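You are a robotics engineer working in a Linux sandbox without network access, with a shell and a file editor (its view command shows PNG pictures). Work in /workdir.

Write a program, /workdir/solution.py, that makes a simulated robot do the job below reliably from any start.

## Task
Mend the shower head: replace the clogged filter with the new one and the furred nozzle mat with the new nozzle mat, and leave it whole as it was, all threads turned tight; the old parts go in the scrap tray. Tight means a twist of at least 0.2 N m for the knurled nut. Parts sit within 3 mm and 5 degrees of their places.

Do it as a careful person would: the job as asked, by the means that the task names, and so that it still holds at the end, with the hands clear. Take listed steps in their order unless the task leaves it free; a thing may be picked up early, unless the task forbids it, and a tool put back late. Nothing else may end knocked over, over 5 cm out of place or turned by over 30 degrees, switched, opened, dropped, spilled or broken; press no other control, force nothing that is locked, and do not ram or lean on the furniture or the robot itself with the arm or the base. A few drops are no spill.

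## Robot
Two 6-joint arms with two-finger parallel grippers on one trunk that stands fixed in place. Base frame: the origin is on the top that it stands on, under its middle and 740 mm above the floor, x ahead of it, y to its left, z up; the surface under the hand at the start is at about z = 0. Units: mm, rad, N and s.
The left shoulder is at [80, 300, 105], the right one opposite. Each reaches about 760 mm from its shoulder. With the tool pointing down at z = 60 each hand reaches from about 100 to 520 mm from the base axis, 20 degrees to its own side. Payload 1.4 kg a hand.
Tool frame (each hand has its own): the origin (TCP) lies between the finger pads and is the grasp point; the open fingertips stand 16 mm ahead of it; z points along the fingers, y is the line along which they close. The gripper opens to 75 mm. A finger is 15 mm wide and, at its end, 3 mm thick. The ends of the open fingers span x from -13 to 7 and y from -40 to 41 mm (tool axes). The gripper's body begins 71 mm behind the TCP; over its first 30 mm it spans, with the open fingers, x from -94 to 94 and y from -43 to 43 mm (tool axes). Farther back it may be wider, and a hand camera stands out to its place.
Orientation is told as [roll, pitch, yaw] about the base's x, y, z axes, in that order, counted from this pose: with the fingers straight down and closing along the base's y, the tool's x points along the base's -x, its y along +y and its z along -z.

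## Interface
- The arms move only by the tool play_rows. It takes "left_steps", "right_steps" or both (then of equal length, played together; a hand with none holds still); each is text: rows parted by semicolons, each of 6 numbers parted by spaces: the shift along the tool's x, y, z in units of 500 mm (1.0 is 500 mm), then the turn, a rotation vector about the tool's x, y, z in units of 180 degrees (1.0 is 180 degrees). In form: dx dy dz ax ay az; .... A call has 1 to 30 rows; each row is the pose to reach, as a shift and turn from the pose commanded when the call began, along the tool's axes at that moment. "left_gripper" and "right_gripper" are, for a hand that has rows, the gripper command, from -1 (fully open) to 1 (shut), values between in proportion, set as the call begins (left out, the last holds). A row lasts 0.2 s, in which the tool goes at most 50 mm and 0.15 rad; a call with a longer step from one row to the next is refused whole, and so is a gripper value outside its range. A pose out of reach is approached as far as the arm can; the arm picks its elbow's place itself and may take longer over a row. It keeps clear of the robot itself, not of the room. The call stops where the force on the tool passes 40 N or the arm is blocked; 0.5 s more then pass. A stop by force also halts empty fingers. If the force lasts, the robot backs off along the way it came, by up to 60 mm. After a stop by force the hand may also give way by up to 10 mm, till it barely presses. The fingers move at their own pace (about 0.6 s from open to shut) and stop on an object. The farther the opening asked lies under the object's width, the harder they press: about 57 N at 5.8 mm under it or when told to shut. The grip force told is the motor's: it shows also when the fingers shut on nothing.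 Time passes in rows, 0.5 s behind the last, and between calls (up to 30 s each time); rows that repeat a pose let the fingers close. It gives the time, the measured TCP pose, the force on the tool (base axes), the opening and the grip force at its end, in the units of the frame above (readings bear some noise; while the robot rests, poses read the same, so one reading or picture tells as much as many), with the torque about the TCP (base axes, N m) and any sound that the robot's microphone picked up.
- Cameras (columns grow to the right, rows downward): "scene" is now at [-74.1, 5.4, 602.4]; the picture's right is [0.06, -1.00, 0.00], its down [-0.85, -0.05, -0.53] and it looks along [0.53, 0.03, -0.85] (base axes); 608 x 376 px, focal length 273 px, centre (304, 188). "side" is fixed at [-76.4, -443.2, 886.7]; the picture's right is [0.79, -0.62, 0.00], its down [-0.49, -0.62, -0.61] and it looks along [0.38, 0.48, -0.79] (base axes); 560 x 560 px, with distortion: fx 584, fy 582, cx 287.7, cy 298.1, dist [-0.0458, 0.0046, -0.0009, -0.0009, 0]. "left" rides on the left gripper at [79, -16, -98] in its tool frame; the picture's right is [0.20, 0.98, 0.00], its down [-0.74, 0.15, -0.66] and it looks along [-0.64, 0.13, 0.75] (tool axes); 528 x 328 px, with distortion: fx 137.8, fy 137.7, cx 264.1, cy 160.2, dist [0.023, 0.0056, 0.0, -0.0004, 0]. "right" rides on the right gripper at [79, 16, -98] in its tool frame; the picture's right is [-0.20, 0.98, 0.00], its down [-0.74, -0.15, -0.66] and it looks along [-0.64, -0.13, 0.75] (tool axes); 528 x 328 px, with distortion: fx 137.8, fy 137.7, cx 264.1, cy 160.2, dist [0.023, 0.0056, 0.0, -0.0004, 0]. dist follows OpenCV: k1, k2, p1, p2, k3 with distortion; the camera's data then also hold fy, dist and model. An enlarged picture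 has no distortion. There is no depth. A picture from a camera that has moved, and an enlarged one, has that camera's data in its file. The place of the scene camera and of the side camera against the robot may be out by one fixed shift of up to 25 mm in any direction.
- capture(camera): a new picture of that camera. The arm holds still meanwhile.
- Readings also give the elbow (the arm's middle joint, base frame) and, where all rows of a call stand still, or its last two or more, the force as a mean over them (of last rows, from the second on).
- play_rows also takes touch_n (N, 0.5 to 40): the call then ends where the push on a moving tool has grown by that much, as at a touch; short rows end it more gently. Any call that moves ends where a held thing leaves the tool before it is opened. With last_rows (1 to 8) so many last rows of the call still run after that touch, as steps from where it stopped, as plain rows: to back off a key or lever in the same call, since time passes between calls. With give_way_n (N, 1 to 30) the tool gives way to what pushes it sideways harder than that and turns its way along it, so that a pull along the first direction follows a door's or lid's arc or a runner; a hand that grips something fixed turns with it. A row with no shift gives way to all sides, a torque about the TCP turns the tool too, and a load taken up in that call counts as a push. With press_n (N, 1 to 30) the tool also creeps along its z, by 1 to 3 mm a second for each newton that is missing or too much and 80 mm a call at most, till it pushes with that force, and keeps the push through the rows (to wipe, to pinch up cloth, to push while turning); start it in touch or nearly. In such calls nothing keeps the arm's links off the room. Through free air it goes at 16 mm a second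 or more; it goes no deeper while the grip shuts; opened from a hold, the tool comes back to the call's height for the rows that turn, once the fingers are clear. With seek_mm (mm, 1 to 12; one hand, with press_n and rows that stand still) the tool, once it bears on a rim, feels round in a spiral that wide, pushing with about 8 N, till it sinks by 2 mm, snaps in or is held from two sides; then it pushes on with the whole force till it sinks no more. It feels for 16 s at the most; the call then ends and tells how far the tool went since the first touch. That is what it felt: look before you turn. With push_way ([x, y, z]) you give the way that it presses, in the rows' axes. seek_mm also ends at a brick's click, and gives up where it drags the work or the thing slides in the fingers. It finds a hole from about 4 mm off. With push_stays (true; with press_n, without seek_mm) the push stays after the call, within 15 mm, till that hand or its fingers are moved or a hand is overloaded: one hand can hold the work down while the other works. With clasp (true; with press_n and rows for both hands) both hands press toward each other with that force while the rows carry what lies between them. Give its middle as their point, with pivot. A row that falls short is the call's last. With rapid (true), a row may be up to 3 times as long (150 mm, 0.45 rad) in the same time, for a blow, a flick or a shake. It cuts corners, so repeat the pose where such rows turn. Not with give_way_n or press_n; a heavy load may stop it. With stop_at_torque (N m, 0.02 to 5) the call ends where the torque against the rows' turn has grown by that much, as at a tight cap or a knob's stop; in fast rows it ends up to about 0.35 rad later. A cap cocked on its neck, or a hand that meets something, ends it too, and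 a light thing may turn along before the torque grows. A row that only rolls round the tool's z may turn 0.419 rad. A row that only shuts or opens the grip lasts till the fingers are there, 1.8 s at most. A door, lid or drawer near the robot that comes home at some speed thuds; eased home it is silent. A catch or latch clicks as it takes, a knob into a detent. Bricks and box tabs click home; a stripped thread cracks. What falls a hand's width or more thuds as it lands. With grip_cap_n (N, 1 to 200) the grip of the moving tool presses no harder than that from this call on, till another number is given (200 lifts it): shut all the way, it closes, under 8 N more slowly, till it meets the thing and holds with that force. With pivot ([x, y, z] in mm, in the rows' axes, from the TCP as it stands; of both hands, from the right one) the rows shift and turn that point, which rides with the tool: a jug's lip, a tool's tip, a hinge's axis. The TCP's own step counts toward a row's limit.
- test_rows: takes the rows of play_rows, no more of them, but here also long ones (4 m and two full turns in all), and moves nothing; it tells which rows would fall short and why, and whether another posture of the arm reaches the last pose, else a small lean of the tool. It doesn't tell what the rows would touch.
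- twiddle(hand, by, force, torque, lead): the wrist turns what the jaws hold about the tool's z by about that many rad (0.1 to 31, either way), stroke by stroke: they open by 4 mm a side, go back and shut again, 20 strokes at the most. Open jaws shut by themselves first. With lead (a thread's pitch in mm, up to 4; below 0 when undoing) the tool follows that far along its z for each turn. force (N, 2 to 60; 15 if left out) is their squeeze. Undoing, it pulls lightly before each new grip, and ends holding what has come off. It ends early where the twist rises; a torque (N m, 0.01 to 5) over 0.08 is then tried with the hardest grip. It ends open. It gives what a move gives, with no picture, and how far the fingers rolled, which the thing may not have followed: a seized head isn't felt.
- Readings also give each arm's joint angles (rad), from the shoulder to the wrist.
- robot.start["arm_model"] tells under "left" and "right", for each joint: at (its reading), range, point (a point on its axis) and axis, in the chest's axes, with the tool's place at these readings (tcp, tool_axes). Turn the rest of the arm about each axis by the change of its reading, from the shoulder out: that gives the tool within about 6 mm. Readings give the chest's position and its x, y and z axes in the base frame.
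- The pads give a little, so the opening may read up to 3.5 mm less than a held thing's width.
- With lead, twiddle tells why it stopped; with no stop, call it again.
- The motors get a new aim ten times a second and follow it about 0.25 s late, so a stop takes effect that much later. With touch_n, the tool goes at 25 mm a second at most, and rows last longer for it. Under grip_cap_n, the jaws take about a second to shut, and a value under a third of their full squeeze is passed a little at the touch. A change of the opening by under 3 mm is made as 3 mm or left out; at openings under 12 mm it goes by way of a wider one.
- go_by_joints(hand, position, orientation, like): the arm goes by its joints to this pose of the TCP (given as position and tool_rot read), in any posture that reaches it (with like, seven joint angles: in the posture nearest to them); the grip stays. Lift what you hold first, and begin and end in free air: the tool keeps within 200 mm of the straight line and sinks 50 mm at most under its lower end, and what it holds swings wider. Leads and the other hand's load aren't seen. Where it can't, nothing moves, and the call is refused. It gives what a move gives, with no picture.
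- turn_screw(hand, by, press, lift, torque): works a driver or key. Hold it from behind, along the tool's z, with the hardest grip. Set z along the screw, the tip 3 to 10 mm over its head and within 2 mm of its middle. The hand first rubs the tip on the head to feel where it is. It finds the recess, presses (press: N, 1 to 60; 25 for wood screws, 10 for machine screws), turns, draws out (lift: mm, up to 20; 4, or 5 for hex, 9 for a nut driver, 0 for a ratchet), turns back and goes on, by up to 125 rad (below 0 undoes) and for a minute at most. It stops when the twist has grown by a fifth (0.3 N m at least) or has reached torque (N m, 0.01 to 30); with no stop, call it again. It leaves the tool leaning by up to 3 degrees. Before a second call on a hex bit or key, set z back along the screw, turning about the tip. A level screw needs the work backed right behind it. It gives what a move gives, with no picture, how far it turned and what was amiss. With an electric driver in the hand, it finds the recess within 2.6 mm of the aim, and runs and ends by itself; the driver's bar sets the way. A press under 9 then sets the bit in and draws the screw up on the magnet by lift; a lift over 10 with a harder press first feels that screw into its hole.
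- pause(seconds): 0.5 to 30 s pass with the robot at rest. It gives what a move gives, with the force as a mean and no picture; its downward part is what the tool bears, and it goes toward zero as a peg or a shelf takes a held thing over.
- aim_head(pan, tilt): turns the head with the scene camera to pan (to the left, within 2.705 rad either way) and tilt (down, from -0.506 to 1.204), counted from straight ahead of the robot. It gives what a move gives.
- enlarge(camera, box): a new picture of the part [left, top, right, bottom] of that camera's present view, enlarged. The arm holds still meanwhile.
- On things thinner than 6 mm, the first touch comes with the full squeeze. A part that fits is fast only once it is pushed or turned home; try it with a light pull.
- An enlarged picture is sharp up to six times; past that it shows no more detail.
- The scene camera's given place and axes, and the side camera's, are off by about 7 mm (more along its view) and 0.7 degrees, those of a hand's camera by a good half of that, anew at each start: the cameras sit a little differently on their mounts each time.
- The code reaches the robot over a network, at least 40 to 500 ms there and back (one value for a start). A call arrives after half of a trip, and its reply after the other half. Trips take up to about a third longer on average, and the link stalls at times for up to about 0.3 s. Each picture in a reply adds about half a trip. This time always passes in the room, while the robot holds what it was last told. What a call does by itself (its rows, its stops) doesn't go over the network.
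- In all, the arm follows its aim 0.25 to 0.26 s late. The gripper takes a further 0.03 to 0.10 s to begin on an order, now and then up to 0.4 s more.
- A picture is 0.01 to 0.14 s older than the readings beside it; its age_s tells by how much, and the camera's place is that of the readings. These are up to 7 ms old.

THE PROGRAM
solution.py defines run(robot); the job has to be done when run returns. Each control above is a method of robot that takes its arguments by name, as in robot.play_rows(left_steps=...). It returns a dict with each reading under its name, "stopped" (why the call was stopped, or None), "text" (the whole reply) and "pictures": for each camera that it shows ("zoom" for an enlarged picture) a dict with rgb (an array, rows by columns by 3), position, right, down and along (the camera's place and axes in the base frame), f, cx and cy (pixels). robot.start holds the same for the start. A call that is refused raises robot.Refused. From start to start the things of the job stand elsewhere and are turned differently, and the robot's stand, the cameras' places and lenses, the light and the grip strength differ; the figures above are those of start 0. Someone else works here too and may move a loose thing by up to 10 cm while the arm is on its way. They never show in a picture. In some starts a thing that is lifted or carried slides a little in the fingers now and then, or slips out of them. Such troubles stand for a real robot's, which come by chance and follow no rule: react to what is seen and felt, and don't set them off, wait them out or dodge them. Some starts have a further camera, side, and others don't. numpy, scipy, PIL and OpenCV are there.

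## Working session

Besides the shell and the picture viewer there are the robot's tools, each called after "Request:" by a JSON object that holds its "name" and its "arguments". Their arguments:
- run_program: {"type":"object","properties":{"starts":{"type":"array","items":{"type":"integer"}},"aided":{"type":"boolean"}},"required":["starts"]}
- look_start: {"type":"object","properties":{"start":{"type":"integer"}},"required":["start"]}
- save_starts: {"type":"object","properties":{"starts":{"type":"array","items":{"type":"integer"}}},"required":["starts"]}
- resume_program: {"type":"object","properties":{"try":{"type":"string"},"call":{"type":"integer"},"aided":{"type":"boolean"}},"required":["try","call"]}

Start 0 reads:
t: 0.0
left_position: [398.3, 296.7, 112.3]
left_tool_rot: [-0.004, 0.015, 0.002]
left_force: [-0.2, -0.3, 0.2]
left_ft_torque: [0.0, 0.0, 0.01]
left_opening: 75.0
left_grip_force: 0.0
left_joint angles: [0.007, 0.447, 0.0, 1.328, 1.381, 1.567, 0.007]
left_elbow: [194.1, 299.2, 343.1]
right_position: [398.5, -296.6, 118.1]
right_tool_rot: [0.005, 0.029, 0.0]
right_force: [0.1, -0.5, -0.1]
right_ft_torque: [-0.03, -0.02, 0.02]
right_opening: 75.0
right_grip_force: 0.1
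right_joint angles: [0.007, 0.463, 0.0, 1.286, 1.422, 1.566, 0.007]
right_elbow: [197.9, -299.1, 340.9]
chest position: [0.0, 0.0, 104.9]
chest axes: [[1.0, 0.0, 0.0], [0.0, 1.0, 0.0], [0.0, 0.0, 1.0]]
head pan, tilt: [0.063, 1.018]
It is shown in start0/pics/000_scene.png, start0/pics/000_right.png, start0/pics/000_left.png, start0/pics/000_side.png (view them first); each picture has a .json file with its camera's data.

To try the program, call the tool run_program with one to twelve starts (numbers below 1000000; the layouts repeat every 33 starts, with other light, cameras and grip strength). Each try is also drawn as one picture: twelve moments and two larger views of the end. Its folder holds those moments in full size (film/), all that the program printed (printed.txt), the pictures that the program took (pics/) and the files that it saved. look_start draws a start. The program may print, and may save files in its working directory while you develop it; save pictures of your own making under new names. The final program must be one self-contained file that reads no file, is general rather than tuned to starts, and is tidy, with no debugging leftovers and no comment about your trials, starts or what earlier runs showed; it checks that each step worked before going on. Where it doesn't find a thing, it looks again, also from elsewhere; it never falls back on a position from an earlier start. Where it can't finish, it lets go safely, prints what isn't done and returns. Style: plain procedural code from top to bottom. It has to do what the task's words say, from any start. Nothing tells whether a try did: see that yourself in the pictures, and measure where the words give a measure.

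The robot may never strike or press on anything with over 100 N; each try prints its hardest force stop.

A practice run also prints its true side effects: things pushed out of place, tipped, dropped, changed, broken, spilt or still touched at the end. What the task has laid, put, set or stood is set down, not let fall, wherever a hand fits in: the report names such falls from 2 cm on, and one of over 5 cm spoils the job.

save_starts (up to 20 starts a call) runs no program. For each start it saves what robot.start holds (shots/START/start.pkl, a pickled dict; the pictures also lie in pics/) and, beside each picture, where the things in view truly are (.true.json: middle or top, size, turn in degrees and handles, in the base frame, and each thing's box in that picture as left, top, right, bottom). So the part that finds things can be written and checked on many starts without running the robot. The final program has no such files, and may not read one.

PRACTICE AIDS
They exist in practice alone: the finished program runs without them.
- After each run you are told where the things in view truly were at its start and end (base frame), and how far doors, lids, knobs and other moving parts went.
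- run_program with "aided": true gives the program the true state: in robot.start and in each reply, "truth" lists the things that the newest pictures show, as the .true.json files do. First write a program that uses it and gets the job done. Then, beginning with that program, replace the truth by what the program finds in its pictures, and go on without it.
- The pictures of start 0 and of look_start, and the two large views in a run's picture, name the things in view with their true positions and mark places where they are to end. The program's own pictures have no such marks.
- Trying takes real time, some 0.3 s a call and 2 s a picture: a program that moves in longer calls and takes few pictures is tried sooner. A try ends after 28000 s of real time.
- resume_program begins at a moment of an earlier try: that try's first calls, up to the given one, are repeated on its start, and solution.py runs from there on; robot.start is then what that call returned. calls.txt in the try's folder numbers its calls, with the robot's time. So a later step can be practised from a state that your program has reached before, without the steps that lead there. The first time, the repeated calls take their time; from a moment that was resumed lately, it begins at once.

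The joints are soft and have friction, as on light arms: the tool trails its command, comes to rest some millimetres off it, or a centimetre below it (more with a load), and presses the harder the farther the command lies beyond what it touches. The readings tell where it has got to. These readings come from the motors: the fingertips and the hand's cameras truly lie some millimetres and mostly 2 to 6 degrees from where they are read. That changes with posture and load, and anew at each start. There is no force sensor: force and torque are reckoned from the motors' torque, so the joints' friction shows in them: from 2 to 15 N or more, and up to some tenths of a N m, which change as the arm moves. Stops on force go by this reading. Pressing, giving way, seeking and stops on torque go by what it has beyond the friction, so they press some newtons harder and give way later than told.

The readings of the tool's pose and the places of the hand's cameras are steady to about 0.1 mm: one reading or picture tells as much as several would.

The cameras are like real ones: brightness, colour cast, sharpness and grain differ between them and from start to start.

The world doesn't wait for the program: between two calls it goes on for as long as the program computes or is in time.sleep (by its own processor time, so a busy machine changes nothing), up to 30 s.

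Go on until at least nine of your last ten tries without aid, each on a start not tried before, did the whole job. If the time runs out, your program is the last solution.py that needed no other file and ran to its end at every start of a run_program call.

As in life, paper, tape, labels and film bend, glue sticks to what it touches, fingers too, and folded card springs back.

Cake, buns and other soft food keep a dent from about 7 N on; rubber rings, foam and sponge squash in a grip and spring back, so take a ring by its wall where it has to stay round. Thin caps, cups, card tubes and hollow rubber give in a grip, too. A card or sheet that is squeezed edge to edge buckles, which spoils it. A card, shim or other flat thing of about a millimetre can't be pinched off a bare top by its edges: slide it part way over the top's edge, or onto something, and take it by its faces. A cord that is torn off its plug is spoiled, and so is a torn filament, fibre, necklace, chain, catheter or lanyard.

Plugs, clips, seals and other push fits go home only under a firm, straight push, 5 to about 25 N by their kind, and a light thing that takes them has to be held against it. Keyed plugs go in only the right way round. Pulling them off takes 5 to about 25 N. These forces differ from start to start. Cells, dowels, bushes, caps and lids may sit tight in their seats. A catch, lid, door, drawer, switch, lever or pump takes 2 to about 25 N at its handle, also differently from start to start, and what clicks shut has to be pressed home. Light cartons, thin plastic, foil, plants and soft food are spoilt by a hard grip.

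```bash
cd /workdir; ls -laR . | head -60; cat start0/pics/*.json | head -200; nproc; python3 -V
```

```text
.:
total 16
drwxr-xr-x  4 agent agent 4096 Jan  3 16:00 .
drwxr-xr-x 22 root  root  4096 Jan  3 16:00 ..
drwxr-xr-x  2 agent agent 4096 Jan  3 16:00 pics
drwxr-xr-x  3 agent agent 4096 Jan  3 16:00 start0

./pics:
total 8
drwxr-xr-x 2 agent agent 4096 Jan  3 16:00 .
drwxr-xr-x 4 agent agent 4096 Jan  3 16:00 ..

./start0:
total 12
drwxr-xr-x 3 agent agent 4096 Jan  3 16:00 .
drwxr-xr-x 4 agent agent 4096 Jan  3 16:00 ..
drwxr-xr-x 2 agent agent 4096 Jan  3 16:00 pics

./start0/pics:
total 1320
drwxr-xr-x 2 agent agent   4096 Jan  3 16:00 .
drwxr-xr-x 3 agent agent   4096 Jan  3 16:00 ..
-rw-r--r-- 1 agent agent    270 Jan  1  1970 000_left.json
-rw-r--r-- 1 agent agent 218089 Jan  1  1970 000_left.png
-rw-r--r-- 1 agent agent    271 Jan  1  1970 000_right.json
-rw-r--r-- 1 agent agent 265014 Jan  1  1970 000_right.png
-rw-r--r-- 1 agent agent    191 Jan  1  1970 000_scene.json
-rw-r--r-- 1 agent agent 357364 Jan  1  1970 000_scene.png
-rw-r--r-- 1 agent agent    275 Jan  1  1970 000_side.json
-rw-r--r-- 1 agent agent 475653 Jan  1  1970 000_side.png
{"position": [320.5, 281.4, 211.9], "right": [-0.2031, 0.9792, -0.0014], "down": [0.7485, 0.1561, 0.6445], "along": [0.6312, 0.1298, -0.7646], "f": 137.8, "cx": 264.1, "cy": 160.2, "fy": 137.7, "dist": [0.023, 0.0056, 0.0, -0.0004, 0], "model": "radial", "age_s": 0.037}{"position": [322.9, -280.7, 218.6], "right": [0.2043, 0.979, -0.0009], "down": [0.7566, -0.1573, 0.6346], "along": [0.6211, -0.1304, -0.7728], "f": 137.8, "cx": 264.1, "cy": 160.2, "fy": 137.7, "dist": [0.023, 0.0056, 0.0, -0.0004, 0], "model": "radial", "age_s": 0.038}{"position": [-74.1, 5.4, 602.4], "right": [0.0632, -0.998, 0.0], "down": [-0.8487,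 -0.0537, -0.5261], "along": [0.525, 0.0332, -0.8504], "f": 273.3, "cx": 304.0, "cy": 188.0, "age_s": 0.043}{"position": [-76.4, -443.2, 886.7], "right": [0.7858, -0.6184, 0.0], "down": [-0.4878, -0.6199, -0.6146], "along": [0.3801, 0.483, -0.7888], "f": 584.0, "cx": 287.7, "cy": 298.1, "fy": 582.0, "dist": [-0.0458, 0.0046, -0.0009, -0.0009, 0], "model": "radial", "age_s": 0.038}2
Python 3.13.15
```

View /workdir/start0/pics/000_scene.png

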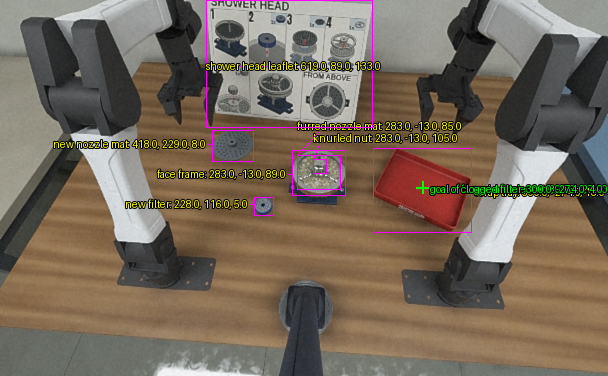

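View /workdir/start0/pics/000_side.png

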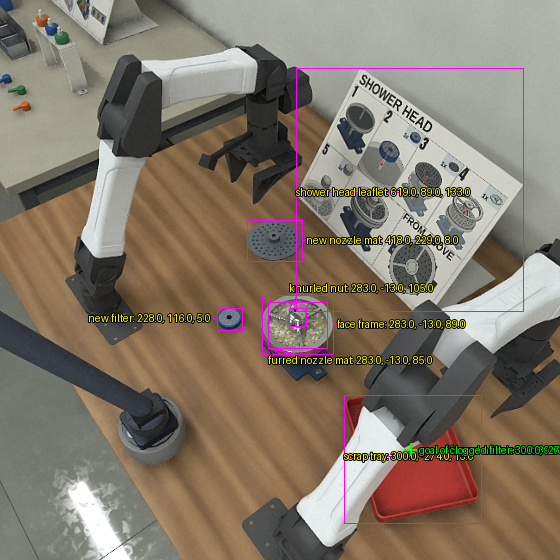

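View /workdir/start0/pics/000_left.png

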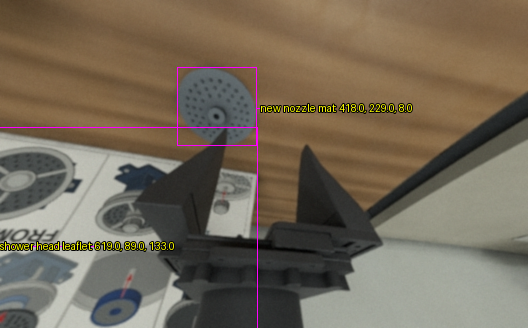

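View /workdir/start0/pics/000_right.png

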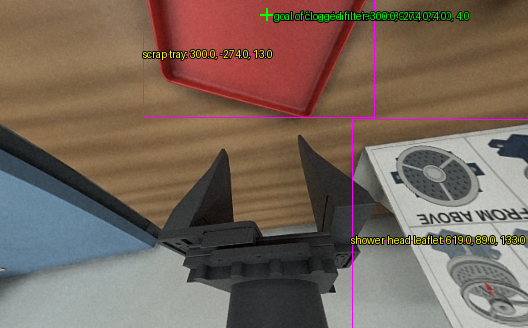

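Request:
{"name": "save_starts", "arguments": {"starts": [0,1,2,3,4,5,6,7,8,9,10,11,12,13,14,15,16,17,18,19]}}

```text
shots/0: start.pkl, pics/000_scene.true.json, pics/000_right.true.json, pics/000_left.true.json, pics/000_side.true.json
shots/1: start.pkl, pics/000_scene.true.json, pics/000_right.true.json, pics/000_left.true.json, pics/000_side.true.json
shots/2: start.pkl, pics/000_scene.true.json, pics/000_right.true.json, pics/000_left.true.json, pics/000_side.true.json
shots/3: start.pkl, pics/000_scene.true.json, pics/000_right.true.json, pics/000_left.true.json, pics/000_side.true.json
shots/4: start.pkl, pics/000_scene.true.json, pics/000_right.true.json, pics/000_left.true.json, pics/000_side.true.json
shots/5: start.pkl, pics/000_scene.true.json, pics/000_right.true.json, pics/000_left.true.json, pics/000_side.true.json
shots/6: start.pkl, pics/000_scene.true.json, pics/000_right.true.json, pics/000_left.true.json, pics/000_side.true.json
shots/7: start.pkl, pics/000_scene.true.json, pics/000_right.true.json, pics/000_left.true.json, pics/000_side.true.json
shots/8: start.pkl, pics/000_scene.true.json, pics/000_right.true.json, pics/000_left.true.json, pics/000_side.true.json
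shots/9: start.pkl, pics/000_scene.true.json, pics/000_right.true.json, pics/000_left.true.json, pics/000_side.true.json
shots/10: start.pkl, pics/000_scene.true.json, pics/000_right.true.json, pics/000_left.true.json, pics/000_side.true.json
shots/11: start.pkl, pics/000_scene.true.json, pics/000_right.true.json, pics/000_left.true.json, pics/000_side.true.json
shots/12: start.pkl, pics/000_scene.true.json, pics/000_right.true.json, pics/000_left.true.json, pics/000_side.true.json
shots/13: start.pkl, pics/000_scene.true.json, pics/000_right.true.json, pics/000_left.true.json, pics/000_side.true.json
shots/14: start.pkl, pics/000_scene.true.json, pics/000_right.true.json, pics/000_left.true.json, pics/000_side.true.json
shots/15: start.pkl, pics/000_scene.true.json, pics/000_right.true.json, pics/000_left.true.json, pics/000_side.true.json
shots/16: start.pkl, pics/000_scene.true.json, pics/000_right.true.json, pics/000_left.true.json, pics/000_side.true.json
shots/17: start.pkl, pics/000_scene.true.json, pics/000_right.true.json, pics/000_left.true.json, pics/000_side.true.json
shots/18: start.pkl, pics/000_scene.true.json, pics/000_right.true.json, pics/000_left.true.json, pics/000_side.true.json
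shots/19: start.pkl, pics/000_scene.true.json, pics/000_right.true.json, pics/000_left.true.json, pics/000_side.true.json
```

```bash
cd /workdir; ls -R shots | head -50; cat shots/0/pics/*scene*.true.json; python3 -c "
import pickle
s=pickle.load(open('shots/0/start.pkl','rb'))
for k,v in s.items():
    if k!='pictures': print(k,':',v)
for k,v in s['pictures'].items():
    print(k,{a:(b if a!='rgb' else b.shape) for a,b in v.items()})
"
```

```text
shots:
0
1
10
11
12
13
14
15
16
17
18
19
2
3
4
5
6
7
8
9

shots/0:
pics
start.pkl

shots/0/pics:
000_left.json
000_left.png
000_left.true.json
000_right.json
000_right.png
000_right.true.json
000_scene.json
000_scene.png
000_scene.true.json
000_side.json
000_side.png
000_side.true.json

shots/1:
pics
start.pkl

shots/1/pics:
000_left.json
000_left.png
000_left.true.json
000_right.json
000_right.png
{"time_s": 0.0, "things": [{"name": "new filter", "centre": [228.0, 116.0, 5.0], "size": [44.0, 44.0, 10.0], "yaw": 20.0, "tilt": 0, "foot_top_z": [0.0, 10.0], "box": [254, 197, 273, 215]}, {"name": "new nozzle mat", "centre": [418.0, 229.0, 8.0], "size": [114.0, 111.0, 15.0], "yaw": -94.0, "tilt": 0, "foot_top_z": [0.0, 15.0], "box": [212, 130, 253, 161]}, {"name": "face frame", "centre": [283.0, -13.0, 89.0], "size": [120.0, 120.0, 16.0], "yaw": -90.0, "tilt": 0, "foot_top_z": [81.0, 97.0], "box": [292, 150, 345, 195]}, {"name": "knurled nut", "centre": [283.0, -13.0, 105.0], "size": [27.0, 27.0, 16.0], "yaw": -90.0, "tilt": 0, "foot_top_z": [97.0, 113.0], "box": [313, 159, 326, 173]}, {"name": "furred nozzle mat", "centre": [283.0, -13.0, 85.0], "size": [114.0, 111.0, 15.0], "yaw": -90.0, "tilt": 0, "foot_top_z": [78.0, 93.0], "box": [297, 155, 340, 189]}, {"name": "scrap tray", "top": [300.0, -274.0, 4.0], "size": [194.0, 154.0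], "yaw": -117.0}, {"name": "scrap tray", "centre": [300.0, -274.0, 13.0], "size": [200.0, 160.0, 25.0], "yaw": -117.0, "tilt": 0, "foot_top_z": [0.0, 25.0], "box": [373, 148, 471, 232]}, {"name": "shower head leaflet", "centre": [619.0, 89.0, 133.0], "size": [420.0, 193.0, 265.0], "yaw": -94.0, "tilt": 0, "foot_top_z": [0.0, 265.0], "box": [206, 0, 372, 127]}]}stopped : None
text : t: 0.0
left_position: [398.3, 296.7, 112.3]
left_tool_rot: [-0.004, 0.015, 0.002]
left_force: [-0.2, -0.3, 0.2]
left_ft_torque: [0.0, 0.0, 0.01]
left_opening: 75.0
left_grip_force: 0.0
left_joint angles: [0.007, 0.447, 0.0, 1.328, 1.381, 1.567, 0.007]
left_elbow: [194.1, 299.2, 343.1]
right_position: [398.5, -296.6, 118.1]
right_tool_rot: [0.005, 0.029, 0.0]
right_force: [0.1, -0.5, -0.1]
right_ft_torque: [-0.03, -0.02, 0.02]
right_opening: 75.0
right_grip_force: 0.1
right_joint angles: [0.007, 0.463, 0.0, 1.286, 1.422, 1.566, 0.007]
right_elbow: [197.9, -299.1, 340.9]
chest position: [0.0, 0.0, 104.9]
chest axes: [[1.0, 0.0, 0.0], [0.0, 1.0, 0.0], [0.0, 0.0, 1.0]]
head pan, tilt: [0.063, 1.018]
t : 0.0
left_position : [398.3, 296.7, 112.3]
left_tool_rot : [-0.004, 0.015, 0.002]
left_force : [-0.2, -0.3, 0.2]
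left_ft_torque : [0.0, 0.0, 0.01]
left_opening : 75.0
left_grip_force : 0.0
left_joint angles : [0.007, 0.447, 0.0, 1.328, 1.381, 1.567, 0.007]
left_elbow : [194.1, 299.2, 343.1]
right_position : [398.5, -296.6, 118.1]
right_tool_rot : [0.005, 0.029, 0.0]
right_force : [0.1, -0.5, -0.1]
right_ft_torque : [-0.03, -0.02, 0.02]
right_opening : 75.0
right_grip_force : 0.1
right_joint angles : [0.007, 0.463, 0.0, 1.286, 1.422, 1.566, 0.007]
right_elbow : [197.9, -299.1, 340.9]
chest position : [0.0, 0.0, 104.9]
chest axes : [[1.0, 0.0, 0.0], [0.0, 1.0, 0.0], [0.0, 0.0, 1.0]]
head pan, tilt : [0.063, 1.018]
arm_model : {'left': {'at': [0.00681, 0.44733, 0.00017, 1.32889, 1.38125, 1.56643, 0.00785], 'range': [[-2.58309, 3.01942], [-1.53589, 2.05949], [0.0, 0.0], [0.03491, 3.05433], [-1.53589, 1.53589], [0.03491, 3.10669], [-2.05949, 2.05949]], 'point': [[60.0, 300.0, -40.9], [80.0, 299.8, 0.0], [80.0, 299.8, 0.0], [194.2, 299.1, 238.1], [446.3, 297.3, 246.8], [484.6, 297.1, 172.2], [444.5, 297.2, 137.5]], 'axis': [[0.0, 0.0, -1.0], [0.0069, 1.0, 0.0], [0.0, 0.0, 0.0], [0.0069, 1.0, 0.0], [0.0069, 1.0, 0.0], [0.9999, -0.0069, -0.0159], [0.0159, 0.0042, 0.9999]], 'slides': [False, False, False, False, False, False, False], 'tcp': [398.4, 296.6, 7.3], 'tool_axes': [[-0.9999, -0.0009, 0.0159], [-0.001, 1.0, -0.0042], [-0.0159, -0.0042, -0.9999]]}, 'right': {'at': [0.00663, 0.46286, 0.0, 1.28561, 1.42192, 1.56539, 0.00681], 'range': [[-2.58309, 3.01942], [-1.53589, 2.05949], [0.0, 0.0], [0.03491, 3.05433], [-1.53589, 1.53589], [0.03491, 3.10669], [-2.05949, 2.05949]], 'point': [[60.0, -300.0, -40.9], [80.0, -299.8, 0.0], [80.0, -299.8, 0.0], [197.9, -299.1, 236.3], [449.6, -297.4, 252.0], [487.0, -297.2, 176.9], [446.5, -297.3, 142.8]], 'axis': [[0.0, 0.0, 1.0], [-0.0066, 1.0, 0.0],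 [0.0, 0.0, 0.0], [-0.0066, 1.0, 0.0], [-0.0066, 1.0, 0.0], [-0.9996, -0.0066, 0.0288], [-0.0289, 0.0051, -0.9996]], 'slides': [False, False, False, False, False, False, False], 'tcp': [398.7, -296.6, 13.1], 'tool_axes': [[-0.9996, 0.0002, 0.0289], [0.0003, 1.0, 0.0051], [-0.0289, 0.0051, -0.9996]]}}
scene {'position': array([-74.1,   5.4, 602.4]), 'right': array([ 0.0632, -0.998 ,  0.    ]), 'down': array([-0.8487, -0.0537, -0.5261]), 'along': array([ 0.525 ,  0.0332, -0.8504]), 'f': 273.3, 'cx': 304.0, 'cy': 188.0, 'age_s': 0.043, 'rgb': (376, 608, 3)}
right {'position': array([ 322.9, -280.7,  218.6]), 'right': array([ 2.043e-01,  9.790e-01, -9.000e-04]), 'down': array([ 0.7566, -0.1573,  0.6346]), 'along': array([ 0.6211, -0.1304, -0.7728]), 'f': 137.8, 'cx': 264.1, 'cy': 160.2, 'fy': 137.7, 'dist': array([ 0.023 ,  0.0056,  0.    , -0.0004,  0.    ]), 'model': 'radial', 'age_s': 0.038, 'rgb': (328, 528, 3)}
left {'position': array([320.5, 281.4, 211.9]), 'right': array([-0.2031,  0.9792, -0.0014]), 'down': array([0.7485, 0.1561, 0.6445]), 'along': array([ 0.6312,  0.1298, -0.7646]), 'f': 137.8, 'cx': 264.1, 'cy': 160.2, 'fy': 137.7, 'dist': array([ 0.023 ,  0.0056,  0.    , -0.0004,  0.    ]), 'model': 'radial', 'age_s': 0.037, 'rgb': (328, 528, 3)}
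side {'position': array([ -76.4, -443.2,  886.7]), 'right': array([ 0.7858, -0.6184,  0.    ]), 'down': array([-0.4878, -0.6199, -0.6146]), 'along': array([ 0.3801,  0.483 , -0.7888]), 'f': 584.0, 'cx': 287.7, 'cy': 298.1, 'fy': 582.0, 'dist': array([-0.0458,  0.0046, -0.0009, -0.0009,  0.    ]), 'model': 'radial', 'age_s': 0.038, 'rgb': (560, 560, 3)}
```

Request:
{"name": "save_starts", "arguments": {"starts": [20,21,22,23,24,25,26,27,28,29,30,31,32]}}

```text
shots/20: start.pkl, pics/000_scene.true.json, pics/000_right.true.json, pics/000_left.true.json, pics/000_side.true.json
shots/21: start.pkl, pics/000_scene.true.json, pics/000_right.true.json, pics/000_left.true.json, pics/000_side.true.json
shots/22: start.pkl, pics/000_scene.true.json, pics/000_right.true.json, pics/000_left.true.json, pics/000_side.true.json
shots/23: start.pkl, pics/000_scene.true.json, pics/000_right.true.json, pics/000_left.true.json, pics/000_side.true.json
shots/24: start.pkl, pics/000_scene.true.json, pics/000_right.true.json, pics/000_left.true.json, pics/000_side.true.json
shots/25: start.pkl, pics/000_scene.true.json, pics/000_right.true.json, pics/000_left.true.json, pics/000_side.true.json
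shots/26: start.pkl, pics/000_scene.true.json, pics/000_right.true.json, pics/000_left.true.json, pics/000_side.true.json
shots/27: start.pkl, pics/000_scene.true.json, pics/000_right.true.json, pics/000_left.true.json, pics/000_side.true.json
shots/28: start.pkl, pics/000_scene.true.json, pics/000_right.true.json, pics/000_left.true.json, pics/000_side.true.json
shots/29: start.pkl, pics/000_scene.true.json, pics/000_right.true.json, pics/000_left.true.json, pics/000_side.true.json
shots/30: start.pkl, pics/000_scene.true.json, pics/000_right.true.json, pics/000_left.true.json, pics/000_side.true.json
shots/31: start.pkl, pics/000_scene.true.json, pics/000_right.true.json, pics/000_left.true.json, pics/000_side.true.json
shots/32: start.pkl, pics/000_scene.true.json, pics/000_right.true.json, pics/000_left.true.json, pics/000_side.true.json
```

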